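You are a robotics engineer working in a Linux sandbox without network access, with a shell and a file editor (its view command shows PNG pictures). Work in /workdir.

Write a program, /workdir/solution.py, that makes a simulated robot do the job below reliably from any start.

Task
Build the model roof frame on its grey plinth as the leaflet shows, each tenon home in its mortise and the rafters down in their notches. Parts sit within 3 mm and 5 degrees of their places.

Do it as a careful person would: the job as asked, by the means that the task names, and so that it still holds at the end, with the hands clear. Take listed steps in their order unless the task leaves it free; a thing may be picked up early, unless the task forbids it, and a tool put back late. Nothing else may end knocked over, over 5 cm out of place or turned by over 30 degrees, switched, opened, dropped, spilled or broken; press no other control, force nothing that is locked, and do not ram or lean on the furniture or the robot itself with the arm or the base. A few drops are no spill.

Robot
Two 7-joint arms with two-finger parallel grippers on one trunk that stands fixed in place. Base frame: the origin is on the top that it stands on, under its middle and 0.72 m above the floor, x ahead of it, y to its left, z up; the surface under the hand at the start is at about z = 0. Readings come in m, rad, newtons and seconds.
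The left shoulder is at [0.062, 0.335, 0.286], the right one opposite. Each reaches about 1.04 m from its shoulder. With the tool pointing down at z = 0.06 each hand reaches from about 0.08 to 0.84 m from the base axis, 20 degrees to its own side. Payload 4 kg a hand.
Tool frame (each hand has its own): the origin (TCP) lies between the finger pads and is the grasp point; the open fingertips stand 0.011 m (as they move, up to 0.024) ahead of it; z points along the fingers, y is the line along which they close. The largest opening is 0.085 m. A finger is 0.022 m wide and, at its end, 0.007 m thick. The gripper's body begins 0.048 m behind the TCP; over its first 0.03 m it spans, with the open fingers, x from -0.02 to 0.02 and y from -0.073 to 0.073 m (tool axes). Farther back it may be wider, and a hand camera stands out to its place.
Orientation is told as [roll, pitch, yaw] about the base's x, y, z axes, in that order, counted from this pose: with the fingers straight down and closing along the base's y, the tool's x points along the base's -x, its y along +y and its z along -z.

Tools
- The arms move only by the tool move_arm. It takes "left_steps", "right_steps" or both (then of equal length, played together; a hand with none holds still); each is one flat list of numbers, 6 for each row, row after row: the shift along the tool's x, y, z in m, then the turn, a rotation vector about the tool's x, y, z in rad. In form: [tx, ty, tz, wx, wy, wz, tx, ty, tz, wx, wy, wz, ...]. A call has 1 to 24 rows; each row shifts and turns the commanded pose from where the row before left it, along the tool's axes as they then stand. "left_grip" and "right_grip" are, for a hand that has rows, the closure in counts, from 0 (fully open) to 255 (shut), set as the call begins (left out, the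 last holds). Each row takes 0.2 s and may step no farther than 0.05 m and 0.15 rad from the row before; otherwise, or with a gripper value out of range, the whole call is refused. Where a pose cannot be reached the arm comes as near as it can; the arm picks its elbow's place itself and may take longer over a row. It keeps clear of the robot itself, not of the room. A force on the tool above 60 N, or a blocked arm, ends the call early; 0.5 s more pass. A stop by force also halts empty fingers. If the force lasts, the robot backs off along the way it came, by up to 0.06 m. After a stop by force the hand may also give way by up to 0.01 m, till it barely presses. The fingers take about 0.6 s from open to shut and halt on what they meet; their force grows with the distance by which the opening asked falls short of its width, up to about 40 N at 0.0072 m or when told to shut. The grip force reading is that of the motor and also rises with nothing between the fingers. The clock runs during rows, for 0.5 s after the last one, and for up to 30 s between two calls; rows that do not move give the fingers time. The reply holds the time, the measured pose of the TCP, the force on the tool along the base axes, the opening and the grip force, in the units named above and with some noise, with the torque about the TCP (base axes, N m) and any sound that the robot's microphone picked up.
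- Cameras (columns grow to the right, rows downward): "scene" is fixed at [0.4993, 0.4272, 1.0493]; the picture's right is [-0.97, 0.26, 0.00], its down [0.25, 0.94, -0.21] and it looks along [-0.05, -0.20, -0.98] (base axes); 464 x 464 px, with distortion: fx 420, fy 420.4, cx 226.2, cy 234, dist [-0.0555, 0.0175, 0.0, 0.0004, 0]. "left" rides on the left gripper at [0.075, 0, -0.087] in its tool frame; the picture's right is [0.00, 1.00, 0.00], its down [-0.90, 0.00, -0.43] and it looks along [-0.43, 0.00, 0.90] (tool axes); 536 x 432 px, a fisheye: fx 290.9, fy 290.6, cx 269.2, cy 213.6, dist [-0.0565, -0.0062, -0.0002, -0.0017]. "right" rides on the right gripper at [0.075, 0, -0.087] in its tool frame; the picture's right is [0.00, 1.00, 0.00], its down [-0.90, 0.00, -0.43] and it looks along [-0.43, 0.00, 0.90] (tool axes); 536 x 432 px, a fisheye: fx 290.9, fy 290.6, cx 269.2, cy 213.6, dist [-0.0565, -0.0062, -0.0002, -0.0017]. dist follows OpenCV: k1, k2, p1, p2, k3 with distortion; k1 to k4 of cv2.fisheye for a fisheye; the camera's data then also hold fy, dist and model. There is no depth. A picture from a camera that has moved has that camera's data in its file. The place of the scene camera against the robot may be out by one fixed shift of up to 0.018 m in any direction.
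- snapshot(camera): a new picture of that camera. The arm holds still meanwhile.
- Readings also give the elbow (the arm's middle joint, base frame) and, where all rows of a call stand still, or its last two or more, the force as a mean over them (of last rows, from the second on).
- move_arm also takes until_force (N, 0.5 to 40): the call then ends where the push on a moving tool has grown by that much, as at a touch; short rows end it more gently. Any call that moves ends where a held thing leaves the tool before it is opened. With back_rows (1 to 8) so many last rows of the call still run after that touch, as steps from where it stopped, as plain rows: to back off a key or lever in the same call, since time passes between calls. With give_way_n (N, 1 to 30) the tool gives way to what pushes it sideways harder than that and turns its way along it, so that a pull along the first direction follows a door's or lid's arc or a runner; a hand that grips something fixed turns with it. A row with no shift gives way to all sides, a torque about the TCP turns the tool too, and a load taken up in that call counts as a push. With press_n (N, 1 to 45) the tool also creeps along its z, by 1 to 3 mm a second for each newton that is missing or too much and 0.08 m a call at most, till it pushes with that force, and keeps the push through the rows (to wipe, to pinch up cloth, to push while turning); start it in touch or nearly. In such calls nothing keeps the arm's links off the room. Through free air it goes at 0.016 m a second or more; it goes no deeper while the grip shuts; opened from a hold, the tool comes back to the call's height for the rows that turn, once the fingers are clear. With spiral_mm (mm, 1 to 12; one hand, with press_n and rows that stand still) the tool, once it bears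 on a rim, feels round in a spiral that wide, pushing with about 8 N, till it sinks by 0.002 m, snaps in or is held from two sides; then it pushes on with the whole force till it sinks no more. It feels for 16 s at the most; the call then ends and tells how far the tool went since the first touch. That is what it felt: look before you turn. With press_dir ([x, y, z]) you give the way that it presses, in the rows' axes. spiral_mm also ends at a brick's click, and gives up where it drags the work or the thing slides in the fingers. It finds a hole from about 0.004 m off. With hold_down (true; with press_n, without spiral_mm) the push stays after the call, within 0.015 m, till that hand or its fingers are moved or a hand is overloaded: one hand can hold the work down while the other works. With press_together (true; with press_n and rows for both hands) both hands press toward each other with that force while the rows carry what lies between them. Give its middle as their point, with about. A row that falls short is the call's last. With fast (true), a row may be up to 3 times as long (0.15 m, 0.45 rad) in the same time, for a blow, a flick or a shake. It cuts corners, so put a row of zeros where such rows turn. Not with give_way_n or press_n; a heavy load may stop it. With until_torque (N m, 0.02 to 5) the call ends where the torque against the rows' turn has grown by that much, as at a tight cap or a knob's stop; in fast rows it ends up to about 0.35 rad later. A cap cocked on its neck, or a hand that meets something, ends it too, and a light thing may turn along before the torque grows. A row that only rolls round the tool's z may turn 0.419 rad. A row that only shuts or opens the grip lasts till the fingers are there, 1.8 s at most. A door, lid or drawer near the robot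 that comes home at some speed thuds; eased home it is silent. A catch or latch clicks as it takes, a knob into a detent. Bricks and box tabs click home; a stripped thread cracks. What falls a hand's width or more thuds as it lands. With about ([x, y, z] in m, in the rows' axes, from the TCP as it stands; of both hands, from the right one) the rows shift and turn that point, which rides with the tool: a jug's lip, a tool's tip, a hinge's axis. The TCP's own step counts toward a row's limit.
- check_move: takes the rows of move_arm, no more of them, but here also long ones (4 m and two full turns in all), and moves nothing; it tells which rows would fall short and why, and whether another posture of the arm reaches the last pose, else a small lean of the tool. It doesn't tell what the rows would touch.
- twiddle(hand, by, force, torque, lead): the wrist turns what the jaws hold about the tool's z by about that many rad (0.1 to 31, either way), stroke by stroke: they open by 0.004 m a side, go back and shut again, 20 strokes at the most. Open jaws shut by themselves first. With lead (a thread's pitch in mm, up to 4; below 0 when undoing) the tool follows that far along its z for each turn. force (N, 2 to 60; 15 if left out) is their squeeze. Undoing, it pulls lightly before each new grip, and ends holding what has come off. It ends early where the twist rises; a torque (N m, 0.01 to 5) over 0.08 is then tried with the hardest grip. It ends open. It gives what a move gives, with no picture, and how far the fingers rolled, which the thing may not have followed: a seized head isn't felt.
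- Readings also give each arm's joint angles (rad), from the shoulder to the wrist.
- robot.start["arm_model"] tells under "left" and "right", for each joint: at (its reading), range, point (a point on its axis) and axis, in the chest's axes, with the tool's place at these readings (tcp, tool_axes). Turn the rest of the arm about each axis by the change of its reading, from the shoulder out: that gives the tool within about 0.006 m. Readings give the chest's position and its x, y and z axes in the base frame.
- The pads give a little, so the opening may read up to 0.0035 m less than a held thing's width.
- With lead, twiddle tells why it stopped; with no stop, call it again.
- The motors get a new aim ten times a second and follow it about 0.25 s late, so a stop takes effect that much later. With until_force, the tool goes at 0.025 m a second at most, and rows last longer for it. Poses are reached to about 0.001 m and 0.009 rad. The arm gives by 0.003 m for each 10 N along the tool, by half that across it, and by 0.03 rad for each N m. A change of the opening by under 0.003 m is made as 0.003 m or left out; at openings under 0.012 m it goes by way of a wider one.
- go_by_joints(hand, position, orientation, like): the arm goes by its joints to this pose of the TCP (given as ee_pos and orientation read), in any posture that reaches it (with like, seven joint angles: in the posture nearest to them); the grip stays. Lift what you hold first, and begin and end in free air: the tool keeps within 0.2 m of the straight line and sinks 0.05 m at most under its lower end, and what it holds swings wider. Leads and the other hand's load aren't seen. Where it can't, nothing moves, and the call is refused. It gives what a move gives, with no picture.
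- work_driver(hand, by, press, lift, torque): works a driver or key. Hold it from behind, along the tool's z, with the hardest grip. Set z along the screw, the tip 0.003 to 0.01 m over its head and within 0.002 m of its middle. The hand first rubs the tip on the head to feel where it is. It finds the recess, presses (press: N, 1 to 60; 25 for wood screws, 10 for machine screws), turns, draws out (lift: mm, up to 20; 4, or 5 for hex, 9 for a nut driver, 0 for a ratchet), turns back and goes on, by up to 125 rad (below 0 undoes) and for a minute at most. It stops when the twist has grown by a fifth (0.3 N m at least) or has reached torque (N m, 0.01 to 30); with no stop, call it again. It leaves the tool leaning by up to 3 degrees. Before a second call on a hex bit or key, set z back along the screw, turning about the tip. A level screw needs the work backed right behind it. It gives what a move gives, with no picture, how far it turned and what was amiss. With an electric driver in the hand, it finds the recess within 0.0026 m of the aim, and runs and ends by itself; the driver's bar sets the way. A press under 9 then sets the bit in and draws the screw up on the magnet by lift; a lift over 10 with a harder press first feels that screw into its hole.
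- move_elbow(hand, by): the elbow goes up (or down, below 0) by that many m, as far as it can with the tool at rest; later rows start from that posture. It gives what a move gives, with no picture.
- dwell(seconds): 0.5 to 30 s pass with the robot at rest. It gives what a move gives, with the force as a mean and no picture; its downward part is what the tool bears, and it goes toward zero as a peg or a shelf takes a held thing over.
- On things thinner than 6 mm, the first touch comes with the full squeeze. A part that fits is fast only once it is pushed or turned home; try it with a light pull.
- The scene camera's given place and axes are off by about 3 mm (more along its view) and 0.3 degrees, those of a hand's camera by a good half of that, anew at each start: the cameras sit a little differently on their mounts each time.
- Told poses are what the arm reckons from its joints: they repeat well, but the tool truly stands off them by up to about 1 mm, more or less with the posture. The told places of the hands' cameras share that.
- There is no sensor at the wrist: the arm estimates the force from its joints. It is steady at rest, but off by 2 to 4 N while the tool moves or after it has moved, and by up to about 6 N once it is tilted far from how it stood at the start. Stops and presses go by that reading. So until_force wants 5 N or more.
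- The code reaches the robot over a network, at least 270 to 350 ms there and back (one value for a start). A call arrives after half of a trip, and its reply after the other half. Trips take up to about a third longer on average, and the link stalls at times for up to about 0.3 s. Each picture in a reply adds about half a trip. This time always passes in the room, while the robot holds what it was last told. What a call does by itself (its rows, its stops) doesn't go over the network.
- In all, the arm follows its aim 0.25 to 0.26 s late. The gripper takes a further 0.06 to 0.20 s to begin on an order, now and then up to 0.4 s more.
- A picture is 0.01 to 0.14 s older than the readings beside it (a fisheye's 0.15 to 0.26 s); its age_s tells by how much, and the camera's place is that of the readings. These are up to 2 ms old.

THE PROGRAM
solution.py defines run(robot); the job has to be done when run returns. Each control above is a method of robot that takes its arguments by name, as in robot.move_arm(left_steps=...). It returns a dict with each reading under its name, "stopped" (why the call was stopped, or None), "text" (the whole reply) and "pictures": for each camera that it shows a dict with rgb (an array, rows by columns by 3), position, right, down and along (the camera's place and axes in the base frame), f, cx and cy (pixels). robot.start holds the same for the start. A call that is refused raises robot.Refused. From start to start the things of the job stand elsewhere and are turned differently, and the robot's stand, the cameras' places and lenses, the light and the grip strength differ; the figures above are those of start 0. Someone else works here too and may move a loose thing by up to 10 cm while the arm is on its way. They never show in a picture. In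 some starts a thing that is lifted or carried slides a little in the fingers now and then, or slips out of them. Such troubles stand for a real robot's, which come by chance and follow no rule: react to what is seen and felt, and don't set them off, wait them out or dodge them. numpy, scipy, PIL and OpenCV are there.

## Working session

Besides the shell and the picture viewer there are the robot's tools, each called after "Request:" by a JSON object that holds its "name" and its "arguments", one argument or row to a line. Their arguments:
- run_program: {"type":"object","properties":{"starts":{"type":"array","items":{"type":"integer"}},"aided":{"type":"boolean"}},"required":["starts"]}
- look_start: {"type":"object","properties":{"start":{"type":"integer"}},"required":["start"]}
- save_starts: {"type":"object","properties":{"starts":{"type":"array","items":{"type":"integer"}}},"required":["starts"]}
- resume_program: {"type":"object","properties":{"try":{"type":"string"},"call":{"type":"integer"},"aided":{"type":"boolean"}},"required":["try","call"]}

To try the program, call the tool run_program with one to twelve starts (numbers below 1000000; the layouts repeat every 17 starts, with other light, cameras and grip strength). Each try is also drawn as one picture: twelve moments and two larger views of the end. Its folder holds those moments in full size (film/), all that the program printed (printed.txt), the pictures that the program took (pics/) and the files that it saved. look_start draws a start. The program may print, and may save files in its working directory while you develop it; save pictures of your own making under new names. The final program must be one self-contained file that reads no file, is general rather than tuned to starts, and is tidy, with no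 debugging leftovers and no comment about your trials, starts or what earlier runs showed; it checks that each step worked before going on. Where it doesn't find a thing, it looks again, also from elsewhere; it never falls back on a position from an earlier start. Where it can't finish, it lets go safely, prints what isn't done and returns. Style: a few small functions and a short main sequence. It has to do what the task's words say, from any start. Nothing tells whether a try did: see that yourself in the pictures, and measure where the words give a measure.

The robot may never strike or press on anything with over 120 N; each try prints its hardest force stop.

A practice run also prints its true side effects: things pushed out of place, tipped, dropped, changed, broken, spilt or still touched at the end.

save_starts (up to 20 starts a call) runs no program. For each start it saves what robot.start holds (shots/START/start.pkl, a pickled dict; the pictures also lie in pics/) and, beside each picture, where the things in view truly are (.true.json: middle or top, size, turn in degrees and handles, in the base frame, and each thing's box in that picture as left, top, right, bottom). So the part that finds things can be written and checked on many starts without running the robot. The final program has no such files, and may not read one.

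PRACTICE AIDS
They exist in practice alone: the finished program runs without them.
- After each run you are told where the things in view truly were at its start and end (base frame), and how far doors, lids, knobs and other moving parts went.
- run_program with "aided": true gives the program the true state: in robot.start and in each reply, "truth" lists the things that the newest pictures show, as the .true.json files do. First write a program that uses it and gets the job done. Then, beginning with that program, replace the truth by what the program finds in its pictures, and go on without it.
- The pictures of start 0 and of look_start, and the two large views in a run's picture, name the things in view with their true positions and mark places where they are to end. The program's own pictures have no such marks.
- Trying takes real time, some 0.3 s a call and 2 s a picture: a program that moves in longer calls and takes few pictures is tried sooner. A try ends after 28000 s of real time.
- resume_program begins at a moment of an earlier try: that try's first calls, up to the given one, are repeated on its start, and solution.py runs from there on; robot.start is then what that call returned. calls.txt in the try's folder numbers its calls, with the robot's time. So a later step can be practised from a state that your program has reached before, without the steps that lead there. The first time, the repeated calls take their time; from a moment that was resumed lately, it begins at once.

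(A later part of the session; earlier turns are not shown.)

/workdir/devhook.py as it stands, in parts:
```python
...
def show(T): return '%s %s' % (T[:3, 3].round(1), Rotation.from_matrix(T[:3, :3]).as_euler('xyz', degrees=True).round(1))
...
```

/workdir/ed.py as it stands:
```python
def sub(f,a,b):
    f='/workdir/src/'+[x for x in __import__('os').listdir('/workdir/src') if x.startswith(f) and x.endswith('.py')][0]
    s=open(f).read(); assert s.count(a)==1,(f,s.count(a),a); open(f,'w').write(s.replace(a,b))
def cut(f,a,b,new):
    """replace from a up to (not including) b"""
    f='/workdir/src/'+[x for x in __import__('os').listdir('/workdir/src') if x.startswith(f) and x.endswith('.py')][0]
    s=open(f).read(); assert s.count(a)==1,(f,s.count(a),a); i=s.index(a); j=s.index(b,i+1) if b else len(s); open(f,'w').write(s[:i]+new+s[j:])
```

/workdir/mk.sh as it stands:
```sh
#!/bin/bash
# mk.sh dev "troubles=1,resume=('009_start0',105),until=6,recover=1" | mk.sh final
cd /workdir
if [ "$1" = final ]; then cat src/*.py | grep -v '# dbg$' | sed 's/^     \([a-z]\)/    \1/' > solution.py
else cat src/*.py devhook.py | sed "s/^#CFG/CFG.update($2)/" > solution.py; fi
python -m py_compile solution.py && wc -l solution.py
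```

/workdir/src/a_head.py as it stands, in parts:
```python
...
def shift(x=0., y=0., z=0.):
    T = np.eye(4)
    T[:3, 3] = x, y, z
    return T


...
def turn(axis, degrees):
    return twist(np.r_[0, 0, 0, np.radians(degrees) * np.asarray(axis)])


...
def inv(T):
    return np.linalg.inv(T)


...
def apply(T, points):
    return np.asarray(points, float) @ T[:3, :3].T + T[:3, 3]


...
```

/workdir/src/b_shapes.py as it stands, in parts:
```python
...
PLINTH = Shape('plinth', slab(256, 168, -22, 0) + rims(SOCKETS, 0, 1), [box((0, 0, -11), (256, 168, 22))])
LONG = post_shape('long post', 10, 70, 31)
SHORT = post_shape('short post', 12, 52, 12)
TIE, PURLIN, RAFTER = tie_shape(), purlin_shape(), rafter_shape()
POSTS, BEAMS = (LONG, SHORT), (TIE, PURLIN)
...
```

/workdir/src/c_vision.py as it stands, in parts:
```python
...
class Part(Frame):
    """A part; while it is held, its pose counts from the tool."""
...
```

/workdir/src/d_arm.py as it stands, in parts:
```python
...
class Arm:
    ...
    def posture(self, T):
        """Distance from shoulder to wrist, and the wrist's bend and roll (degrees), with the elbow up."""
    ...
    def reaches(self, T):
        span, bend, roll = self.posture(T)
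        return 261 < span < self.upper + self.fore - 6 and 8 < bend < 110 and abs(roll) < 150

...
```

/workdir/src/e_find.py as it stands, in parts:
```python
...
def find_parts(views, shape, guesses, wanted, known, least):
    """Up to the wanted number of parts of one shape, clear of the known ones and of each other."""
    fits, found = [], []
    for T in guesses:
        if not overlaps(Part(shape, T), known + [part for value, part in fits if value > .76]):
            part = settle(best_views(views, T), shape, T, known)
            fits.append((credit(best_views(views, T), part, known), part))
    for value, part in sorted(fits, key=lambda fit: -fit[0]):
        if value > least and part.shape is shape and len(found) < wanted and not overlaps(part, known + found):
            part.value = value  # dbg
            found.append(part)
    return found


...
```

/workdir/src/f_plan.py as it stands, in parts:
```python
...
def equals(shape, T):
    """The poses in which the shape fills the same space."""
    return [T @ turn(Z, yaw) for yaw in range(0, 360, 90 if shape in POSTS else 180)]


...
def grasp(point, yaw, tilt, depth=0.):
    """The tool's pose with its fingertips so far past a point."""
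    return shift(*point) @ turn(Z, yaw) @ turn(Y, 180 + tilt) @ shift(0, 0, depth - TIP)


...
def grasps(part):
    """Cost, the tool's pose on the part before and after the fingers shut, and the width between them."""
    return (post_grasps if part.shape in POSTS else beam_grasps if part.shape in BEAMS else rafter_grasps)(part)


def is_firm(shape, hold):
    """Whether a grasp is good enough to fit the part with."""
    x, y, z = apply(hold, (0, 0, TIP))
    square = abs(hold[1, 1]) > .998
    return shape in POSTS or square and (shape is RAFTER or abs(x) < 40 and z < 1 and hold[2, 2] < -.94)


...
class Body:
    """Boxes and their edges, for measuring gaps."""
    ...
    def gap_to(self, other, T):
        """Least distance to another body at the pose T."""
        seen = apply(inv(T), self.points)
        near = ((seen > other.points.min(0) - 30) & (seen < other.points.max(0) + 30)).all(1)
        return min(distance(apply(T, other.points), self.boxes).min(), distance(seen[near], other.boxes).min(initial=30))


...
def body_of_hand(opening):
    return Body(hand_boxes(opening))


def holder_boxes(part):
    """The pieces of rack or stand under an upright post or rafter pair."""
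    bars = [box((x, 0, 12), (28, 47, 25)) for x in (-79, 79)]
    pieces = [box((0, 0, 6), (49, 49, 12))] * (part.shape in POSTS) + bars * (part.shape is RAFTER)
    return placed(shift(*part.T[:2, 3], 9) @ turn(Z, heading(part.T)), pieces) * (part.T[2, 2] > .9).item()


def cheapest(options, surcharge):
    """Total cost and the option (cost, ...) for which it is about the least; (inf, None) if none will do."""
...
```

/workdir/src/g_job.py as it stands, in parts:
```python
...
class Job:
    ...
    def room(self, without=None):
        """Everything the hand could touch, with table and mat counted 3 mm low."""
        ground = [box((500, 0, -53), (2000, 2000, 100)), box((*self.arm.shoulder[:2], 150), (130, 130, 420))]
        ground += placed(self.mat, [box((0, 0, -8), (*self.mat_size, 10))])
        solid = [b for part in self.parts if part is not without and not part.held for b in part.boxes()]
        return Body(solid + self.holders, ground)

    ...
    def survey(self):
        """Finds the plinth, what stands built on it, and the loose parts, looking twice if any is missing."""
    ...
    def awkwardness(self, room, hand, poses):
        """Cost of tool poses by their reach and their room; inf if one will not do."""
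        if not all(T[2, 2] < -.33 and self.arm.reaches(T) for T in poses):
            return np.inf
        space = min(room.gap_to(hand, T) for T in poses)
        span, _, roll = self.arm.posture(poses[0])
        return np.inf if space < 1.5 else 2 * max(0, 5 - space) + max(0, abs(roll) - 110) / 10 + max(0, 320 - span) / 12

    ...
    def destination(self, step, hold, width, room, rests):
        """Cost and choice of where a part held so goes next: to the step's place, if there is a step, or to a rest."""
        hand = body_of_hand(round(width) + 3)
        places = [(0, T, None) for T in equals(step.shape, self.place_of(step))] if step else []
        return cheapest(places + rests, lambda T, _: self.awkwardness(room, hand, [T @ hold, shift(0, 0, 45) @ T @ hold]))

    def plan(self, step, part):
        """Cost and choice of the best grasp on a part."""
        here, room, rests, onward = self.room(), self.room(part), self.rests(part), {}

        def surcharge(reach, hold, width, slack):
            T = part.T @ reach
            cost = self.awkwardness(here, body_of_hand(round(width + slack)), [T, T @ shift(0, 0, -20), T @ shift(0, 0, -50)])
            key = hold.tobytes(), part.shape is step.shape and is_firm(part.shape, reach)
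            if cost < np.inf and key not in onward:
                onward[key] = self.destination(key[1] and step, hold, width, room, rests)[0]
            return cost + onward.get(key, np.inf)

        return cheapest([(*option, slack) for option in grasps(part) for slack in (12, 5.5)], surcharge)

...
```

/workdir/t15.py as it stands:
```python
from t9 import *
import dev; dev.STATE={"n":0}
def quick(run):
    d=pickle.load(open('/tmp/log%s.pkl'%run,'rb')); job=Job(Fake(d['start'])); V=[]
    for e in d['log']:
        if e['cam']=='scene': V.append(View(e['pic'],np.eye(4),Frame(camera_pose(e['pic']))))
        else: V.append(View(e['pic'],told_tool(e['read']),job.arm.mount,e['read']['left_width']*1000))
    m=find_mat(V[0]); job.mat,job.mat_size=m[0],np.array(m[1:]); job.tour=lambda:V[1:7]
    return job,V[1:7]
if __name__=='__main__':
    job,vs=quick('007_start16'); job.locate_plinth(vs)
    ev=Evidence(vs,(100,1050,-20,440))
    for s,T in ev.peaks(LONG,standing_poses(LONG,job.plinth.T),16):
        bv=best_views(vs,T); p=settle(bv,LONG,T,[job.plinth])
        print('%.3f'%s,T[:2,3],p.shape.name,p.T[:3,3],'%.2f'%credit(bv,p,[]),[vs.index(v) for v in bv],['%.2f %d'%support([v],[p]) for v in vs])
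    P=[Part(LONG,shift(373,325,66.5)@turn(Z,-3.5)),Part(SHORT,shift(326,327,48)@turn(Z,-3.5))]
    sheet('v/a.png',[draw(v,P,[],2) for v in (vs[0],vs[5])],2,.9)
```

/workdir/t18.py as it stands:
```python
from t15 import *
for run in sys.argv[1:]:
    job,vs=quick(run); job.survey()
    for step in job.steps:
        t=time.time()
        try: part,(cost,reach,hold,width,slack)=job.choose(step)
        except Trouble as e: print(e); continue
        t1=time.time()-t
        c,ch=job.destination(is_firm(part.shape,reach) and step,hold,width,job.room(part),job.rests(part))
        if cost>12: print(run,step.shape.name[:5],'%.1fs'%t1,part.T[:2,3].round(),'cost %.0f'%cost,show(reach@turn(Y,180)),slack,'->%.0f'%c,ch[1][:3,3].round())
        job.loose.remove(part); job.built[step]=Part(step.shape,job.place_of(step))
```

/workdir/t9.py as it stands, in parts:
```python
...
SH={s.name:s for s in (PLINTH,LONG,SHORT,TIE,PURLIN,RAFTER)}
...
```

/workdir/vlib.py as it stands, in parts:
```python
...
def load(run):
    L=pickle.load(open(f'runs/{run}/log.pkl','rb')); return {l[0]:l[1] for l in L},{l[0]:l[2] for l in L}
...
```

```bash
cd /workdir; cat > /tmp/e2.py <<'EOF'
from ed import *
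sub('f', '''    return [T @ turn(Z, yaw) for yaw in range(0, 360, 90 if shape in POSTS else 180)]''',
'''    return [T @ turn(Z, yaw) @ turn(X, flip) for yaw in range(0, 360, 90 if shape in POSTS else 180)
            for flip in (0, 180)[:1 + (shape is SHORT)]]''')
sub('f', "(part.T[2, 2] > .9).item()", "bool(abs(part.T[2, 2]) > .9)")
EOF
python /tmp/e2.py; cat > t26.py <<'EOF'
from t15 import *
job,vs=quick('006_start1'); job.survey()
tie=[p for p in job.loose if p.shape is TIE and p.T[0,3]>900][0]
print(show(tie.T), job.arm.shoulder, job.arm.upper+job.arm.fore, job.arm.length)
pickle.dump(([(p.shape.name,p.T) for p in job.loose],job.plinth.T,job.holders),open('/tmp/w1.pkl','wb'))
for rem in (0,1):
    if rem: job.loose=[p for p in job.loose if p.shape is not PURLIN]
    here=job.room()
    n=0;ok=0
    out=[]
    for cost,reach,hold,width in grasps(tie):
        T=tie.T@reach
        r=[job.arm.reaches(P) for P in (T,T@shift(0,0,-20),T@shift(0,0,-50))]
        if all(r):
            out.append((here.gap_to(body_of_hand(round(width+5.5)),T),cost,show(reach@turn(Y,180)),width))
    out.sort(key=lambda o:-o[0]); print(len(out))
    for o in out[:8]: print(o)
    print(job.plan(job.steps[4],tie)[0])
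EOF
python t26.py
```

```text
  seated long post 0.23 [-0.09 -1.96  0.12 -2.14 -0.3  -0.89]
  seated long post 0.14 [ 0.53  0.07  0.67  0.1  -0.22 -0.06]
  seated long post 0.20 [ 0.55 -1.58  0.71 -1.96 -1.13  1.19]
  seated long post 0.19 [ 0.89  0.06 -0.1  -0.47 -1.26  0.81]
survey 0 0 r0.88(379,177,66,t0) r0.81(333,178,66,t0) r0.80(287,179,66,t0) r0.74(241,179,66,t0) l0.78(310,307,67,t0) l0.74(262,308,67,t1) l0.73(358,307,67,t0) l0.71(359,355,67,t1) n0.96(768,225,17,t0) n0.91(864,224,16,t0) n0.91(816,225,16,t0) t0.92(472,341,16,t0) t0.91(932,204,8,t90) s0.70(263,356,48,t1) s0.66(310,356,45,t178)
[932.25 204.41   8.74] [89.96  0.04 88.13] [ 57.7 334.8 285.8] 735.1863327232026 309.5003231016084
56
(np.float64(6.084893603259844), np.float64(65.75), '[ 68.25  26.25 -12.  ] [-125.26   30.    -54.74]', np.float64(44.62741699796952))
(np.float64(6.08489360325973), np.float64(68.25), '[ 68.25  23.75 -12.  ] [-125.26   30.    -54.74]', np.float64(44.62741699796952))
(np.float64(6.08489360325973), np.float64(63.75), '[ 68.25  28.25 -12.  ] [-125.26   30.    -54.74]', np.float64(44.62741699796952))
(np.float64(5.781893139311398), np.float64(71.25), '[ 68.25  20.75 -12.  ] [-125.26   30.    -54.74]', np.float64(44.62741699796952))
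(np.float64(1.9299150668404135), np.float64(61.25), '[-25.5   28.25 -12.  ] [-125.26   30.    -54.74]', np.float64(44.62741699796952))
(np.float64(1.92991506684041), np.float64(58.75), '[ -6.75  28.25 -12.  ] [-125.26   30.    -54.74]', np.float64(44.62741699796952))
(np.float64(1.9299150668404081), np.float64(56.25), '[ 12.    28.25 -12.  ] [-125.26   30.    -54.74]', np.float64(44.62741699796952))
(np.float64(1.5006185858269419), np.float64(58.75), '[ 30.75  28.25 -12.  ] [-125.26   30.    -54.74]', np.float64(44.62741699796952))
inf
56
(np.float64(6.084893603259844), np.float64(68.25), '[ 68.25  23.75 -12.  ] [125.26 -30.   125.26]', np.float64(44.62741699796952))
(np.float64(6.084893603259844), np.float64(65.75), '[ 68.25  26.25 -12.  ] [-125.26   30.    -54.74]', np.float64(44.62741699796952))
(np.float64(6.084893603259844), np.float64(65.75), '[ 68.25  26.25 -12.  ] [125.26 -30.   125.26]', np.float64(44.62741699796952))
(np.float64(6.084893603259844), np.float64(63.75), '[ 68.25  28.25 -12.  ] [125.26 -30.   125.26]', np.float64(44.62741699796952))
(np.float64(6.08489360325984), np.float64(71.25), '[ 68.25  20.75 -12.  ] [-125.26   30.    -54.74]', np.float64(44.62741699796952))
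(np.float64(6.08489360325984), np.float64(71.25), '[ 68.25  20.75 -12.  ] [125.26 -30.   125.26]', np.float64(44.62741699796952))
(np.float64(6.08489360325973), np.float64(68.25), '[ 68.25  23.75 -12.  ] [-125.26   30.    -54.74]', np.float64(44.62741699796952))
(np.float64(6.08489360325973), np.float64(63.75), '[ 68.25  28.25 -12.  ] [-125.26   30.    -54.74]', np.float64(44.62741699796952))
149.84695007516692
```

```bash
cd /workdir; cat > t27.py <<'EOF'
from t15 import *
job,vs=quick('006_start1')
L,P,H=pickle.load(open('/tmp/w1.pkl','rb')); SH={s.name:s for s in (LONG,SHORT,TIE,PURLIN,RAFTER)}
job.loose=[Part(SH[n],T) for n,T in L]; job.plinth=Part(PLINTH,P); job.holders=H
print(show(job.mat),job.mat_size,show(P))
tie=[p for p in job.loose if p.shape is TIE and p.T[0,3]>900][0]
here,room,rests=job.room(),job.room(tie),job.rests(tie)
for r in rests[::8]: print('%.1f'%r[0],show(r[1]),r[2])
for cost,reach,hold,width in grasps(tie):
    T=tie.T@reach
    c=job.awkwardness(here,body_of_hand(round(width+5.5)),[T,T@shift(0,0,-20),T@shift(0,0,-50)])
    if c<np.inf:
        d=job.destination(None,hold,width,room,rests)
        print('%.1f %.1f'%(cost,c),show(T@turn(Y,180)),np.round(job.arm.posture(T)),'|',show(hold@turn(Y,180)),d[0])
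EOF
python t27.py
```

```text
[557.52 223.56   9.  ] [ 0.    0.   -0.67] [676.24 287.42] [562.43 203.54  31.02] [-0.   -0.05 -0.78]
3.7 [658.83 334.37  20.91] [40.    0.   -0.67] -40
5.5 [717.51 221.68  20.91] [40.    0.   89.33] -40
71.2 0.0 [922.47 273.03  29.43] [  0.    45.06 133.13] [723.  55.  75.] | [73.22 20.75 -0.  ] [-90.   0. -45.] inf
68.2 0.0 [922.47 273.03  32.43] [  0.    45.06 133.13] [723.  55.  75.] | [73.22 23.75 -0.  ] [-90.   0. -45.] inf
65.8 0.0 [922.47 273.03  34.93] [  0.    45.06 133.13] [722.  55.  75.] | [73.22 26.25 -0.  ] [-90.   0. -45.] inf
61.2 6.1 [919.4  179.33  37.  ] [  0.    45.06 133.13] [713.  47.  72.] | [-20.53  28.25  -0.  ] [-90.   0. -45.] inf
58.8 6.1 [920.01 198.07  36.99] [  0.    45.06 133.13] [714.  48.  73.] | [-1.78 28.25 -0.  ] [-90.   0. -45.] inf
56.2 6.1 [920.62 216.81  36.97] [  0.    45.06 133.13] [715.  50.  74.] | [16.97 28.25 -0.  ] [-90.   0. -45.] inf
58.8 7.0 [921.24 235.55  36.96] [  0.    45.06 133.13] [717.  51.  74.] | [35.72 28.25 -0.  ] [-90.   0. -45.] inf
63.8 0.0 [922.46 273.03  36.93] [  0.    45.06 133.13] [722.  55.  75.] | [73.22 28.25 -0.  ] [-90.   0. -45.] inf
```

```bash
cd /workdir; cat >> t27.py <<'EOF'
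        h=hold
hand=body_of_hand(21)
for c,T,roll in rests:
    P=T@h
    print('%.0f'%c,show(T),roll,'|',show(P@turn(Y,180)),'%.2f'%P[2,2],np.round(job.arm.posture(P)),'%.1f %.1f'%(room.gap_to(hand,P),room.gap_to(body_of_hand(48),P)))
EOF
python t27.py | tail -16
```

```text
4 [658.83 334.37  20.91] [40.    0.   -0.67] -40 | [732.3  355.15  39.07] [-59.32  27.03 -38.13] -0.45 [ 921.  139. -160.] 1.4 -4.1
4 [658.83 334.37  20.91] [-40.     0.   179.33] -40 | [585.36 313.6    2.76] [-120.68  -27.03  141.87] 0.45 [555. 120. -68.] -49.8 -49.9
4 [658.83 334.37  20.91] [ 40.     0.   179.33] -40 | [585.36 313.6   39.07] [-59.32  27.03 141.87] -0.45 [ 374.   63. -122.] -14.7 -14.7
4 [658.83 334.37  20.91] [-40.     0.    -0.67] -40 | [732.3  355.15   2.76] [-120.68  -27.03  -38.13] 0.45 [1008.  157. -149.] -49.8 -49.9
92 [658.83 334.37  18.  ] [90.    0.   -0.67] 0 | [732.05 333.51  46.25] [-0.   45.   -0.67] -0.71 [ 893.  134. -179.] 15.3 17.3
92 [658.83 334.37  18.  ] [-90.    -0.   179.33] 0 | [585.62 335.24 -10.25] [180.   -45.   179.33] 0.71 [601. 146.   0.] -49.9 -49.4
92 [658.83 334.37  18.  ] [ 90.     0.   179.33] 0 | [585.62 335.24  46.25] [ -0.    45.   179.33] -0.71 [310.  44. 180.] 15.3 9.4
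92 [658.83 334.37  18.  ] [-90.     0.    -0.67] 0 | [732.05 333.51 -10.25] [180.   -45.    -0.67] 0.71 [1031.  165.  179.] -49.9 -49.4
5 [717.51 221.68  20.91] [40.    0.   89.33] -40 | [696.74 295.15  39.07] [-59.32  27.03  51.87] -0.45 [ 518.   59. -148.] -6.0 -8.2
5 [717.51 221.68  20.91] [-40.     0.   -90.67] -40 | [738.29 148.21   2.76] [-120.68  -27.03 -128.13] 0.45 [1030.  155.   31.] -49.8 -49.9
5 [717.51 221.68  20.91] [ 40.     0.   -90.67] -40 | [738.29 148.21  39.07] [ -59.32   27.03 -128.13] -0.45 [945. 137. -78.] -14.7 -14.8
5 [717.51 221.68  20.91] [-40.     0.    89.33] -40 | [696.74 295.15   2.76] [-120.68  -27.03   51.87] 0.45 [661. 110. -80.] -49.8 -49.9
93 [717.51 221.68  18.  ] [90.    0.   89.33] 0 | [718.37 294.89  46.25] [-0.   45.   89.33] -0.71 [687.  82. 119.] 1.6 -2.7
93 [717.51 221.68  18.  ] [-90.    -0.   -90.67] 0 | [716.65 148.46 -10.25] [180.   -45.   -90.67] 0.71 [927. 134.  83.] -49.9 -49.4
93 [717.51 221.68  18.  ] [ 90.     0.   -90.67] 0 | [716.65 148.46  46.25] [ -0.    45.   -90.67] -0.71 [ 772.  110. -114.] 1.8 -4.7
93 [717.51 221.68  18.  ] [-90.    -0.    89.33] 0 | [718.37 294.89 -10.25] [180.   -45.    89.33] 0.71 [859. 125. -71.] -49.9 -49.4
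```

```bash
cd /workdir; cat > t28.py <<'EOF'
from t15 import *
job,vs=quick('006_start1')
L,P,H=pickle.load(open('/tmp/w1.pkl','rb')); SH={s.name:s for s in (LONG,SHORT,TIE,PURLIN,RAFTER)}
job.loose=[Part(SH[n],T) for n,T in L]; job.plinth=Part(PLINTH,P); job.holders=H
tie=[p for p in job.loose if p.shape is TIE and p.T[0,3]>900][0]
here,room,rests=job.room(),job.room(tie),job.rests(tie)
for p in job.loose[8:13]: print(p.shape.name,show(p.T))
face=270; wide,tall=8,9
for lean in (-33,-31,-30,-29,-28,28,29,30,31,33):
  for catch in (7.5,5.5,4):
    sin, cos = abs(np.sin(np.radians(lean))), np.cos(np.radians(lean))
    width = 2 * (wide * cos + tall * sin)
    for along in (0,.5):
      for yaw in (0,180):
       for tilt in (0,):
        point = along * 75, 0, tall * cos - wide * sin - catch + 11 * abs(np.sin(np.radians(tilt)))
        T=tie.T@turn(X,face+lean)@grasp(point,yaw,tilt)
        ps=job.arm.posture(T)
        if ps[0]<745: print(lean,catch,along,yaw,np.round(ps),'%.1f'%here.gap_to(body_of_hand(round(width+5.5)),T),'%.1f'%here.gap_to(body_of_hand(round(width+3)),T), '%.1f'%apply(T,body_of_hand(round(width+5.5)).points)[:,2].min())
EOF
python t28.py
```

```text
notched beam [768.12 225.76  17.  ] [-0.25  0.01 89.24]
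notched beam [864.49 224.46  16.93] [-0.23 -0.05 89.27]
notched beam [816.25 225.15  16.99] [-0.04  0.01 89.24]
tie beam [472.29 341.92  16.92] [ -0.21   0.05 179.17]
tie beam [932.25 204.41   8.74] [89.96  0.04 88.13]
-33 7.5 0 0 [706.  39.  77.] -3.8 -3.1 -6.8
-33 7.5 0 180 [ 706.   39. -103.] -3.8 -3.1 -6.8
-33 7.5 0.5 0 [702.  37.  82.] -3.8 -3.1 -6.8
-33 7.5 0.5 180 [702.  37. -98.] -3.8 -3.1 -6.8
-33 5.5 0 0 [705.  38.  77.] -2.1 -1.4 -5.1
-33 5.5 0 180 [ 705.   38. -103.] -2.1 -1.4 -5.1
-33 5.5 0.5 0 [701.  37.  82.] -2.1 -1.5 -5.1
-33 5.5 0.5 180 [701.  37. -98.] -2.1 -1.5 -5.1
-33 4 0 0 [704.  38.  77.] -0.8 -0.2 -3.8
-33 4 0 180 [ 704.   38. -103.] -0.8 -0.2 -3.8
-33 4 0.5 0 [700.  37.  82.] -0.8 -0.2 -3.8
-33 4 0.5 180 [700.  37. -98.] -0.8 -0.2 -3.8
-31 7.5 0 0 [716.  44.  79.] -2.6 -2.2 -5.6
-31 7.5 0 180 [ 716.   44. -101.] -2.6 -2.2 -5.6
-31 7.5 0.5 0 [711.  43.  83.] -2.7 -2.3 -5.7
-31 7.5 0.5 180 [711.  43. -97.] -2.7 -2.3 -5.7
-31 5.5 0 0 [715.  44.  79.] -0.9 -0.5 -3.9
-31 5.5 0 180 [ 715.   44. -101.] -0.9 -0.5 -3.9
-31 5.5 0.5 0 [710.  42.  83.] -1.0 -0.6 -4.0
-31 5.5 0.5 180 [710.  42. -97.] -1.0 -0.6 -4.0
-31 4 0 0 [714.  44.  79.] 0.4 0.8 -2.6
-31 4 0 180 [ 714.   44. -101.] 0.4 0.8 -2.6
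-31 4 0.5 0 [710.  42.  83.] 0.3 0.7 -2.7
-31 4 0.5 180 [710.  42. -97.] 0.3 0.7 -2.7
-30 7.5 0 0 [720.  48.  79.] -2.2 -1.8 -5.2
-30 7.5 0 180 [ 720.   48. -101.] -2.2 -1.8 -5.2
-30 7.5 0.5 0 [716.  46.  83.] -2.2 -1.8 -5.2
-30 7.5 0.5 180 [716.  46. -97.] -2.2 -1.8 -5.2
-30 5.5 0 0 [720.  47.  79.] -0.4 -0.1 -3.4
-30 5.5 0 180 [ 720.   47. -101.] -0.4 -0.1 -3.4
-30 5.5 0.5 0 [715.  45.  83.] -0.5 -0.1 -3.5
-30 5.5 0.5 180 [715.  45. -97.] -0.5 -0.1 -3.5
-30 4 0 0 [719.  47.  79.] 0.9 1.2 -2.1
-30 4 0 180 [ 719.   47. -101.] 0.9 1.2 -2.1
-30 4 0.5 0 [714.  45.  83.] 0.8 1.2 -2.2
-30 4 0.5 180 [714.  45. -97.] 0.8 1.2 -2.2
-29 7.5 0 0 [725.  51.  80.] -1.7 -1.3 -4.7
-29 7.5 0 180 [ 725.   51. -100.] -1.7 -1.3 -4.7
-29 7.5 0.5 0 [721.  49.  83.] -1.7 -1.4 -4.7
-29 7.5 0.5 180 [721.  49. -97.] -1.7 -1.4 -4.7
-29 5.5 0 0 [724.  51.  80.] 0.0 0.4 -3.0
-29 5.5 0 180 [ 724.   51. -100.] 0.0 0.4 -3.0
-29 5.5 0.5 0 [720.  49.  83.] 0.0 0.4 -3.0
-29 5.5 0.5 180 [720.  49. -97.] 0.0 0.4 -3.0
-29 4 0 0 [724.  51.  80.] 1.4 1.6 -1.6
-29 4 0 180 [ 724.   51. -100.] 1.4 1.6 -1.6
-29 4 0.5 0 [719.  48.  83.] 1.3 1.6 -1.7
-29 4 0.5 180 [719.  48. -97.] 1.3 1.6 -1.7
-28 7.5 0 0 [730.  56.  80.] -1.2 -0.9 -4.2
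-28 7.5 0 180 [ 730.   56. -100.] -1.2 -0.9 -4.2
-28 7.5 0.5 0 [726.  53.  84.] -1.3 -0.9 -4.3
-28 7.5 0.5 180 [726.  53. -96.] -1.3 -0.9 -4.3
-28 5.5 0 0 [729.  55.  80.] 0.5 0.9 -2.5
-28 5.5 0 180 [ 729.   55. -100.] 0.5 0.9 -2.5
-28 5.5 0.5 0 [725.  52.  84.] 0.5 0.9 -2.5
-28 5.5 0.5 180 [725.  52. -96.] 0.5 0.9 -2.5
-28 4 0 0 [729.  55.  80.] 1.9 1.7 -1.1
-28 4 0 180 [ 729.   55. -100.] 1.9 1.7 -1.1
-28 4 0.5 0 [725.  52.  84.] 1.8 1.7 -1.2
-28 4 0.5 180 [725.  52. -96.] 1.8 1.7 -1.2
```

```bash
cd /workdir; ls shots shots/1 shots/1/pics; python - <<'EOF'
from PIL import Image
import glob
ims=[Image.open(glob.glob(f'shots/{s}/pics/*scene.png')[0]).convert('RGB') for s in (1,13,16,6)]
W=Image.new('RGB',(928,928))
for i,im in enumerate(ims): W.paste(im,((i%2)*464,(i//2)*464))
W.save('v/a.png')
EOF
```

```text
shots:
0
1
10
11
12
13
14
15
16
2
3
4
5
6
7
8
9

shots/1:
pics
start.pkl

shots/1/pics:
000_left.json
000_left.png
000_left.true.json
000_right.json
000_right.png
000_right.true.json
000_scene.json
000_scene.png
000_scene.true.json
```

View /workdir/v/a.png

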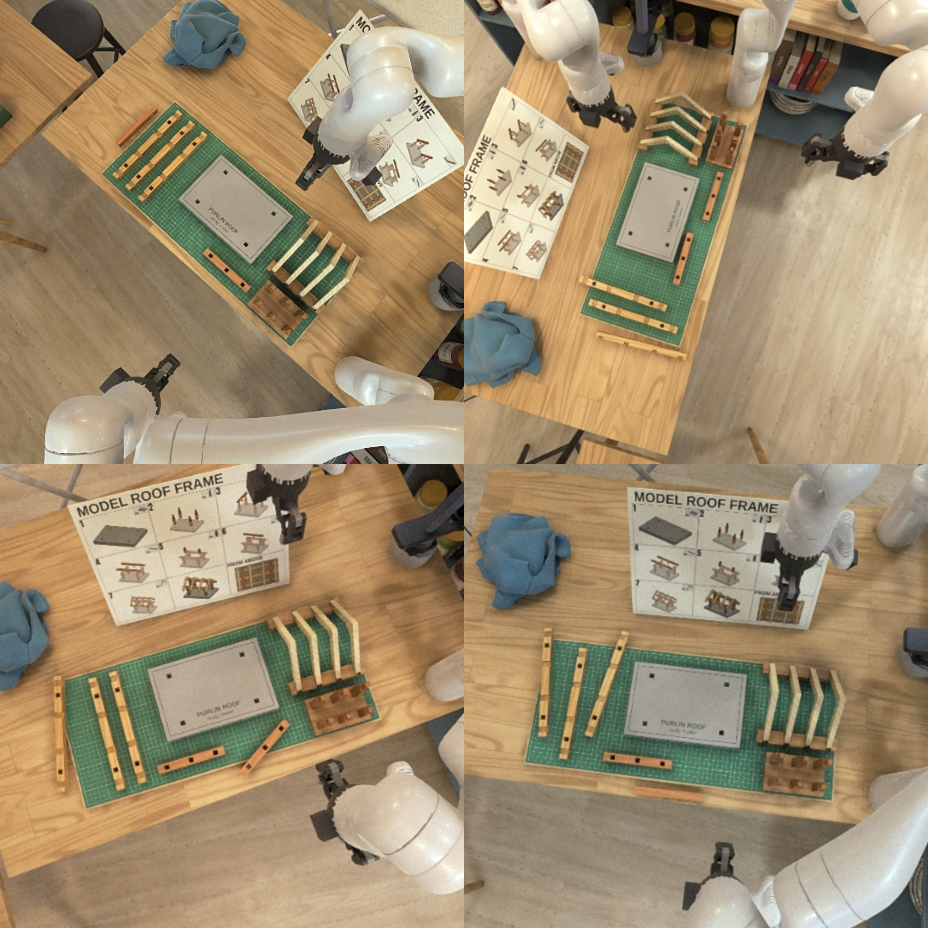

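```bash
cd /workdir; cat > t29.py <<'EOF'
from t15 import *
job,vs=quick('006_start1')
L,P,H=pickle.load(open('/tmp/w1.pkl','rb')); SH={s.name:s for s in (LONG,SHORT,TIE,PURLIN,RAFTER)}
job.loose=[Part(SH[n],T) for n,T in L]; job.plinth=Part(PLINTH,P); job.holders=H
tie=[p for p in job.loose if p.shape is TIE and p.T[0,3]>900][0]
here,room,rests=job.room(),job.room(tie),job.rests(tie)
face=270; wide,tall=8,9; out=[]; body=Body(TIE.boxes); D={}
for lean,skew,catch in itertools.product((0,-6,-12,-18,-24),(-45,-35,-25,-15,15,25,35,45),(10,7.5,5.5)):
    sin, cos = abs(np.sin(np.radians(lean))), np.cos(np.radians(lean))
    width = 2 * (wide * cos + tall * sin) / np.cos(np.radians(skew)) + 22 * abs(np.tan(np.radians(skew)))
    for along,yaw,tilt in itertools.product((-.5,0,.5,.75),(0,180),range(-45,46,15)):
        point = along * 75, 0, tall * cos - wide * sin - catch + 11 * abs(np.sin(np.radians(tilt)))
        T=tie.T@turn(X,face+lean)@grasp(point,yaw+skew,tilt); hold=turn(X,face)@grasp(point,yaw,tilt)
        c=job.awkwardness(here,body_of_hand(round(width+5.5)),[T,T@shift(0,0,-20),T@shift(0,0,-50)])
        if c<np.inf:
            d=job.destination(None,hold,16,room,rests)
            print(lean,skew,catch,along,yaw,tilt,'c %.1f'%c,np.round(job.arm.posture(T)),'swing %.1f'%room.gap_to(body,T@inv(hold)),'dest %.0f'%d[0])
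EOF
python t29.py
```

```text
0 45 10 0.75 0 45 c 0.0 [723.  55.  75.] swing 2.7 dest 99
0 45 7.5 0.75 0 45 c 0.0 [722.  55.  75.] swing 2.7 dest 99
0 45 5.5 -0.5 0 45 c 6.1 [713.  47.  72.] swing -7.7 dest 99
0 45 5.5 0 0 45 c 6.1 [715.  50.  74.] swing -3.7 dest 99
0 45 5.5 0.75 0 45 c 0.0 [722.  55.  75.] swing 2.7 dest 99
-6 -45 5.5 0.5 180 45 c 5.6 [726.  58. -87.] swing -6.1 dest 11
-6 -45 5.5 0.75 180 45 c 5.6 [720.  55. -89.] swing -7.5 dest 11
-6 45 7.5 0.75 0 45 c 2.6 [699.  45.  92.] swing 0.8 dest 99
-6 45 5.5 -0.5 0 45 c 5.6 [689.  38.  90.] swing -6.2 dest 99
-6 45 5.5 0 0 45 c 6.8 [691.  40.  91.] swing -4.7 dest 99
-6 45 5.5 0.75 0 45 c 0.0 [699.  45.  92.] swing 0.8 dest 99
-12 -45 7.5 0.5 0 -30 c 5.7 [725.  55. 103.] swing -14.8 dest 98
-12 -45 7.5 0.5 180 30 c 5.7 [725.  55. -77.] swing -14.8 dest 98
-12 -45 7.5 0.75 0 -30 c 5.7 [721.  52. 103.] swing -17.6 dest 98
-12 -45 7.5 0.75 180 30 c 5.7 [721.  52. -77.] swing -17.6 dest 98
-12 -45 5.5 0.5 0 -30 c 5.9 [725.  55. 103.] swing -14.8 dest 98
-12 -45 5.5 0.5 180 30 c 5.9 [725.  55. -77.] swing -14.8 dest 98
-12 -45 5.5 0.75 0 -30 c 5.9 [720.  52. 103.] swing -17.6 dest 98
-12 -45 5.5 0.75 180 30 c 5.9 [720.  52. -77.] swing -17.6 dest 98
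-12 35 5.5 -0.5 0 30 c 6.9 [723.  51.  72.] swing -11.9 dest 98
-12 35 5.5 -0.5 180 -30 c 6.9 [ 723.   51. -108.] swing -11.9 dest 98
-12 35 5.5 0 0 30 c 6.2 [724.  53.  75.] swing -7.4 dest 98
-12 35 5.5 0 180 -30 c 6.2 [ 724.   53. -105.] swing -7.4 dest 98
-12 35 5.5 0.5 0 30 c 4.2 [727.  56.  77.] swing -3.0 dest 98
-12 35 5.5 0.5 180 -30 c 4.2 [ 727.   56. -103.] swing -3.0 dest 98
-12 35 5.5 0.75 0 30 c 2.4 [729.  58.  77.] swing -0.7 dest 98
-12 35 5.5 0.75 180 -30 c 2.4 [ 729.   58. -103.] swing -0.7 dest 98
-12 45 7.5 -0.5 0 30 c 5.7 [702.  39.  66.] swing -14.9 dest 98
-12 45 7.5 -0.5 180 -30 c 6.1 [ 702.   39. -114.] swing -14.9 dest 98
-12 45 7.5 0.75 0 30 c 2.8 [706.  44.  74.] swing -1.1 dest 98
-12 45 7.5 0.75 180 -30 c 5.3 [ 706.   44. -106.] swing -1.1 dest 98
-12 45 5.5 -0.5 0 30 c 5.9 [702.  39.  66.] swing -14.9 dest 98
-12 45 5.5 -0.5 180 -30 c 6.3 [ 702.   39. -114.] swing -14.9 dest 98
-12 45 5.5 0 0 30 c 6.1 [702.  40.  70.] swing -9.3 dest 98
-12 45 5.5 0 180 -30 c 6.1 [ 702.   40. -110.] swing -9.3 dest 98
-12 45 5.5 0.75 0 30 c 1.1 [705.  44.  74.] swing -1.1 dest 98
-12 45 5.5 0.75 180 -30 c 1.4 [ 705.   44. -106.] swing -1.1 dest 98
```

```bash
cd /workdir; cat > /tmp/e3.py <<'EOF'
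from ed import *
cut('g', "        here, room, rests, onward =", "        return cheapest([(*option", '''        here, room, rests, body, onward = self.room(), self.room(part), self.rests(part), Body(part.shape.boxes), {}

        def surcharge(reach, hold, width, slack):
            T = part.T @ reach
            cost = self.awkwardness(here, body_of_hand(round(width + slack)), [T, T @ shift(0, 0, -20), T @ shift(0, 0, -50)])
            if cost == np.inf:
                return cost
            key = hold.tobytes(), part.shape is step.shape and is_firm(part.shape, reach)
            if key not in onward:
                onward[key] = self.destination(key[1] and step, hold, width if reach is hold else 18, room, rests)[0]
            return cost + onward[key] + (reach is not hold) * 4 * max(0, -room.gap_to(body, T @ inv(hold)))

''')
EOF
python /tmp/e3.py; sed -i 's/step,hold,width,job.room/step,hold,min(width,18),job.room/' t18.py; time python t18.py 006_start1 007_start16 007_start13 | grep -v seated; ./mk.sh dev "troubles=4"
```

```text
survey 0 0 r0.88(379,177,66,t0) r0.81(333,178,66,t0) r0.80(287,179,66,t0) r0.74(241,179,66,t0) l0.78(310,307,67,t0) l0.74(262,308,67,t1) l0.73(358,307,67,t0) l0.71(359,355,67,t1) n0.96(768,225,17,t0) n0.91(864,224,16,t0) n0.91(816,225,16,t0) t0.92(472,341,16,t0) t0.91(932,204,8,t90) s0.70(263,356,48,t1) s0.66(310,356,45,t178)
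006_start1 tie b 3.7s [932. 204.] cost 64 [ 68.25  28.25 -12.  ] [-125.26   30.    -54.74] 12 ->101 [718. 222.  18.]
006_start1 short 0.9s [310. 357.] cost 29 [ -0.   -15.59  -9.  ] [180.  60.  90.] 12 ->0 [647. 202. 143.]
006_start1 notch 3.0s [864. 224.] cost 14 [-0.   -4.35 23.4 ] [ 0. 20. 90.] 5.5 ->38 [739. 347.  17.]
survey 0 0 r0.82(386,146,66,t0) r0.75(340,149,67,t0) r0.70(294,152,66,t0) l0.75(370,277,66,t0) n0.94(776,177,17,t2) n0.84(824,174,17,t1) n0.81(922,139,16,t9) t0.94(668,296,17,t1) t0.82(507,326,16,t1) r0.75(247,154,66,t2) l0.75(322,279,66,t0) l0.71(274,283,66,t0) s0.69(277,330,46,t1) s0.63(325,327,48,t1) l0.59(373,325,65,t1)
007_start16 notch 2.2s [922. 140.] cost 18 [ 0.    2.82 23.67] [-0. 40. 90.] 5.5 ->38 [750. 298.  17.]
survey 0 0 r0.83(312,168,67,t0) r0.78(266,169,67,t0) l0.72(245,299,67,t1) l0.72(293,298,67,t0) n0.91(798,207,16,t0) n0.87(746,161,17,t1) n0.87(868,250,8,t89) t0.95(606,297,16,t0) t0.91(407,331,17,t1) s0.74(199,349,48,t1) r0.70(220,171,67,t0) r0.69(174,172,67,t1) l0.78(197,301,67,t0) l0.63(295,346,67,t2) s0.69(246,347,47,t1)
007_start13 notch 5.1s [868. 251.] cost 21 [-25.79  26.23  -7.03] [-104.51   -3.84  -14.51] 5.5 ->87 [493. 331.  18.]
1482 solution.py
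real	3m28.005s
user	3m59.065s
sys	0m3.080s
```

```bash
cd /workdir; cat > /tmp/e4.py <<'EOF'
from ed import *
sub('e', '''            part.value = value  # dbg
''', '''            part.value = value  # dbg
            part.T = max(equals(shape, part.T), key=lambda T: T[2, 2])
''')
EOF
python /tmp/e4.py; ./mk.sh dev "troubles=4"
```

```text
1483 solution.py
```

Request:
{"name": "run_program", "arguments": {
  "starts": [35,31,28,20],
  "aided": true
}}

```text
start 35: the program ran to its end; ended at 649 s after 304 calls; force stops 0; side effects: none; picture: runs/016_start35/film.png
truly, at the start (base frame, m): model plinth middle [0.562, 0.203, 0.02], turned 179.0 degrees; long model post middle [0.359, 0.307, 0.067], turned 179.0 degrees; long model post middle [0.311, 0.308, 0.067], turned 179.0 degrees; long model post middle [0.263, 0.309, 0.067], turned 179.0 degrees; long model post middle [0.359, 0.355, 0.067], turned 179.0 degrees; model tie beam middle [0.931, 0.204, 0.009], turned -27.0 degrees; short model post middle [0.311, 0.356, 0.048], turned 179.0 degrees; model tie beam middle [0.472, 0.342, 0.017], turned -91.0 degrees; short model post middle [0.263, 0.357, 0.048], turned 179.0 degrees; notched model beam middle [0.768, 0.225, 0.017], turned -91.0 degrees; notched model beam middle [0.816, 0.225, 0.017], turned -91.0 degrees; notched model beam middle [0.864, 0.224, 0.017], turned -91.0 degrees; model rafter pair middle [0.38, 0.178, 0.067], turned 179.0 degrees; model rafter pair middle [0.334, 0.179, 0.067], turned 179.0 degrees; model rafter pair middle [0.288, 0.179, 0.067], turned 179.0 degrees; model rafter pair middle [0.242, 0.18, 0.067], turned 179.0 degrees
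truly, at the end (base frame, m): model plinth middle [0.562, 0.203, 0.02], turned 179.0 degrees; long model post middle [0.448, 0.371, 0.018], turned 24.0 degrees; long model post middle [0.481, 0.258, 0.076], turned -180.0 degrees; long model post middle [0.482, 0.149, 0.077], turned 179.0 degrees; long model post middle [0.648, 0.257, 0.076], turned 179.0 degrees; model tie beam middle [0.485, 0.203, 0.11], turned 1.0 degrees; short model post middle [0.312, 0.356, 0.048], turned 179.0 degrees; model tie beam middle [0.512, 0.361, 0.018], turned 65.0 degrees; short model post middle [0.264, 0.357, 0.048], turned 179.0 degrees; notched model beam middle [0.571, 0.146, 0.111], turned -1.0 degrees; notched model beam middle [0.733, 0.227, 0.017], turned -93.0 degrees; notched model beam middle [0.864, 0.224, 0.017], turned -91.0 degrees; model rafter pair middle [0.38, 0.178, 0.067], turned 179.0 degrees; model rafter pair middle [0.334, 0.179, 0.067], turned 179.0 degrees; model rafter pair middle [0.288, 0.179, 0.067], turned 179.0 degrees; model rafter pair middle [0.242, 0.18, 0.067], turned 179.0 degrees
Trouble: the tie beam is not in the fingers as it should be
Trouble: stopped in row 8 (left hand): the held thing left the tool; the commanded pose is now the measured one
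Trouble: the notched beam is not where it was seen
Trouble: stopped in row 19 (left hand): the held thing left the tool; the commanded pose is now the measured one
aborted
real 1288 cpu 266 calls 304 pics 117

start 31: the program ran to its end; ended at 619 s after 362 calls; force stops 0; side effects: none; picture: runs/016_start31/film.png
truly, at the start (base frame, m): model plinth middle [0.492, 0.177, 0.02], turned 180.0 degrees; long model post middle [0.288, 0.28, 0.067], turned 180.0 degrees; long model post middle [0.24, 0.28, 0.067], turned 180.0 degrees; long model post middle [0.192, 0.28, 0.067], turned 180.0 degrees; long model post middle [0.288, 0.328, 0.067], turned 180.0 degrees; model tie beam middle [0.607, 0.309, 0.017], turned -75.0 degrees; short model post middle [0.24, 0.328, 0.048], turned 180.0 degrees; model tie beam middle [0.401, 0.315, 0.017], turned -90.0 degrees; short model post middle [0.192, 0.328, 0.048], turned 180.0 degrees; notched model beam middle [0.73, 0.252, 0.017], turned 78.0 degrees; notched model beam middle [0.908, 0.235, 0.008], turned -97.0 degrees; notched model beam middle [0.794, 0.2, 0.017], turned -90.0 degrees; model rafter pair middle [0.31, 0.151, 0.067], turned 180.0 degrees; model rafter pair middle [0.264, 0.151, 0.067], turned 180.0 degrees; model rafter pair middle [0.218, 0.151, 0.067], turned 180.0 degrees; model rafter pair middle [0.172, 0.152, 0.067], turned 180.0 degrees
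truly, at the end (base frame, m): model plinth middle [0.493, 0.177, 0.02], turned 180.0 degrees; long model post middle [0.578, 0.232, 0.076], turned 180.0 degrees; long model post middle [0.408, 0.233, 0.076], turned 180.0 degrees; long model post middle [0.407, 0.123, 0.076], turned 179.0 degrees; long model post middle [0.577, 0.122, 0.076], turned 89.0 degrees; model tie beam middle [0.408, 0.178, 0.109], turned 180.0 degrees; short model post middle [0.578, 0.177, 0.143], turned 180.0 degrees; model tie beam middle [0.578, 0.177, 0.109], turned 0.0 degrees; short model post middle [0.408, 0.178, 0.143], turned 180.0 degrees; notched model beam middle [0.492, 0.123, 0.125], turned 180.0 degrees; notched model beam middle [0.492, 0.177, 0.177], turned 180.0 degrees; notched model beam middle [0.493, 0.233, 0.125], turned 0.0 degrees; model rafter pair middle [0.604, 0.177, 0.151], turned 0.0 degrees; model rafter pair middle [0.532, 0.177, 0.151], turned 180.0 degrees; model rafter pair middle [0.452, 0.178, 0.151], turned 180.0 degrees; model rafter pair middle [0.38, 0.178, 0.151], turned 180.0 degrees
Trouble: the rafter pair is not seated
The frame is built.
real 1351 cpu 159 calls 362 pics 143

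start 28: the program ran to its end; ended at 626 s after 363 calls; force stops 0; side effects: none; picture: runs/016_start28/film.png
truly, at the start (base frame, m): model plinth middle [0.509, 0.178, 0.02], turned 180.0 degrees; long model post middle [0.304, 0.28, 0.067], turned 180.0 degrees; long model post middle [0.256, 0.281, 0.067], turned 180.0 degrees; long model post middle [0.208, 0.281, 0.067], turned 180.0 degrees; long model post middle [0.305, 0.328, 0.067], turned 180.0 degrees; model tie beam middle [0.681, 0.283, 0.017], turned -179.0 degrees; short model post middle [0.257, 0.329, 0.048], turned 180.0 degrees; model tie beam middle [0.418, 0.316, 0.017], turned -90.0 degrees; short model post middle [0.209, 0.329, 0.048], turned 180.0 degrees; notched model beam middle [0.714, 0.201, 0.017], turned -90.0 degrees; notched model beam middle [0.762, 0.201, 0.017], turned -90.0 degrees; notched model beam middle [0.817, 0.257, 0.017], turned -82.0 degrees; model rafter pair middle [0.326, 0.151, 0.067], turned 180.0 degrees; model rafter pair middle [0.28, 0.152, 0.067], turned 180.0 degrees; model rafter pair middle [0.234, 0.152, 0.067], turned 180.0 degrees; model rafter pair middle [0.188, 0.152, 0.067], turned 180.0 degrees
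truly, at the end (base frame, m): model plinth middle [0.509, 0.178, 0.02], turned 180.0 degrees; long model post middle [0.594, 0.232, 0.076], turned 180.0 degrees; long model post middle [0.424, 0.234, 0.076], turned 179.0 degrees; long model post middle [0.424, 0.124, 0.076], turned 180.0 degrees; long model post middle [0.594, 0.122, 0.076], turned 179.0 degrees; model tie beam middle [0.424, 0.179, 0.109], turned 0.0 degrees; short model post middle [0.595, 0.177, 0.143], turned 180.0 degrees; model tie beam middle [0.594, 0.177, 0.109], turned 180.0 degrees; short model post middle [0.425, 0.179, 0.143], turned 180.0 degrees; notched model beam middle [0.509, 0.123, 0.125], turned 0.0 degrees; notched model beam middle [0.51, 0.233, 0.125], turned -1.0 degrees; notched model beam middle [0.51, 0.178, 0.177], turned 0.0 degrees; model rafter pair middle [0.398, 0.179, 0.151], turned 180.0 degrees; model rafter pair middle [0.621, 0.177, 0.151], turned -1.0 degrees; model rafter pair middle [0.55, 0.178, 0.151], turned 0.0 degrees; model rafter pair middle [0.47, 0.178, 0.151], turned 180.0 degrees
The frame is built.
real 1385 cpu 126 calls 363 pics 139

start 20: the program ran to its end; ended at 508 s after 289 calls; force stops 0; side effects: roof purlin1 is still touched; picture: runs/016_start20/film.png
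truly, at the start (base frame, m): model plinth middle [0.507, 0.187, 0.02], turned 180.0 degrees; long model post middle [0.303, 0.289, 0.067], turned 180.0 degrees; long model post middle [0.255, 0.29, 0.067], turned 180.0 degrees; long model post middle [0.207, 0.29, 0.067], turned 180.0 degrees; long model post middle [0.303, 0.337, 0.067], turned 180.0 degrees; model tie beam middle [0.598, 0.324, 0.017], turned -90.0 degrees; short model post middle [0.255, 0.338, 0.048], turned 180.0 degrees; model tie beam middle [0.416, 0.325, 0.017], turned -90.0 degrees; short model post middle [0.207, 0.338, 0.048], turned 180.0 degrees; notched model beam middle [0.712, 0.211, 0.017], turned -90.0 degrees; notched model beam middle [0.897, 0.243, 0.013], turned 116.0 degrees; notched model beam middle [0.794, 0.15, 0.017], turned -96.0 degrees; model rafter pair middle [0.325, 0.16, 0.067], turned 180.0 degrees; model rafter pair middle [0.279, 0.161, 0.067], turned 180.0 degrees; model rafter pair middle [0.233, 0.161, 0.067], turned 180.0 degrees; model rafter pair middle [0.187, 0.161, 0.067], turned 180.0 degrees
truly, at the end (base frame, m): model plinth middle [0.507, 0.187, 0.02], turned 180.0 degrees; long model post middle [0.593, 0.242, 0.076], turned 180.0 degrees; long model post middle [0.423, 0.243, 0.076], turned 180.0 degrees; long model post middle [0.422, 0.133, 0.076], turned 179.0 degrees; long model post middle [0.592, 0.131, 0.076], turned 89.0 degrees; model tie beam middle [0.423, 0.188, 0.109], turned 180.0 degrees; short model post middle [0.593, 0.187, 0.143], turned 180.0 degrees; model tie beam middle [0.593, 0.187, 0.109], turned 180.0 degrees; short model post middle [0.422, 0.188, 0.143], turned 90.0 degrees; notched model beam middle [0.507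, 0.132, 0.125], turned -1.0 degrees; notched model beam middle [0.379, 0.2, 0.317], turned 44.0 degrees; notched model beam middle [0.508, 0.242, 0.125], turned 0.0 degrees; model rafter pair middle [0.325, 0.16, 0.067], turned 180.0 degrees; model rafter pair middle [0.279, 0.161, 0.067], turned 180.0 degrees; model rafter pair middle [0.233, 0.161, 0.067], turned 180.0 degrees; model rafter pair middle [0.187, 0.161, 0.067], turned 180.0 degrees
Trouble: the notched beam cannot be brought anywhere as it is held
Trouble: the notched beam cannot be brought anywhere as it is held
Trouble: the notched beam cannot be brought anywhere as it is held
Trouble: the notched beam cannot be brought anywhere as it is held
aborted
real 1066 cpu 124 calls 289 pics 115
```

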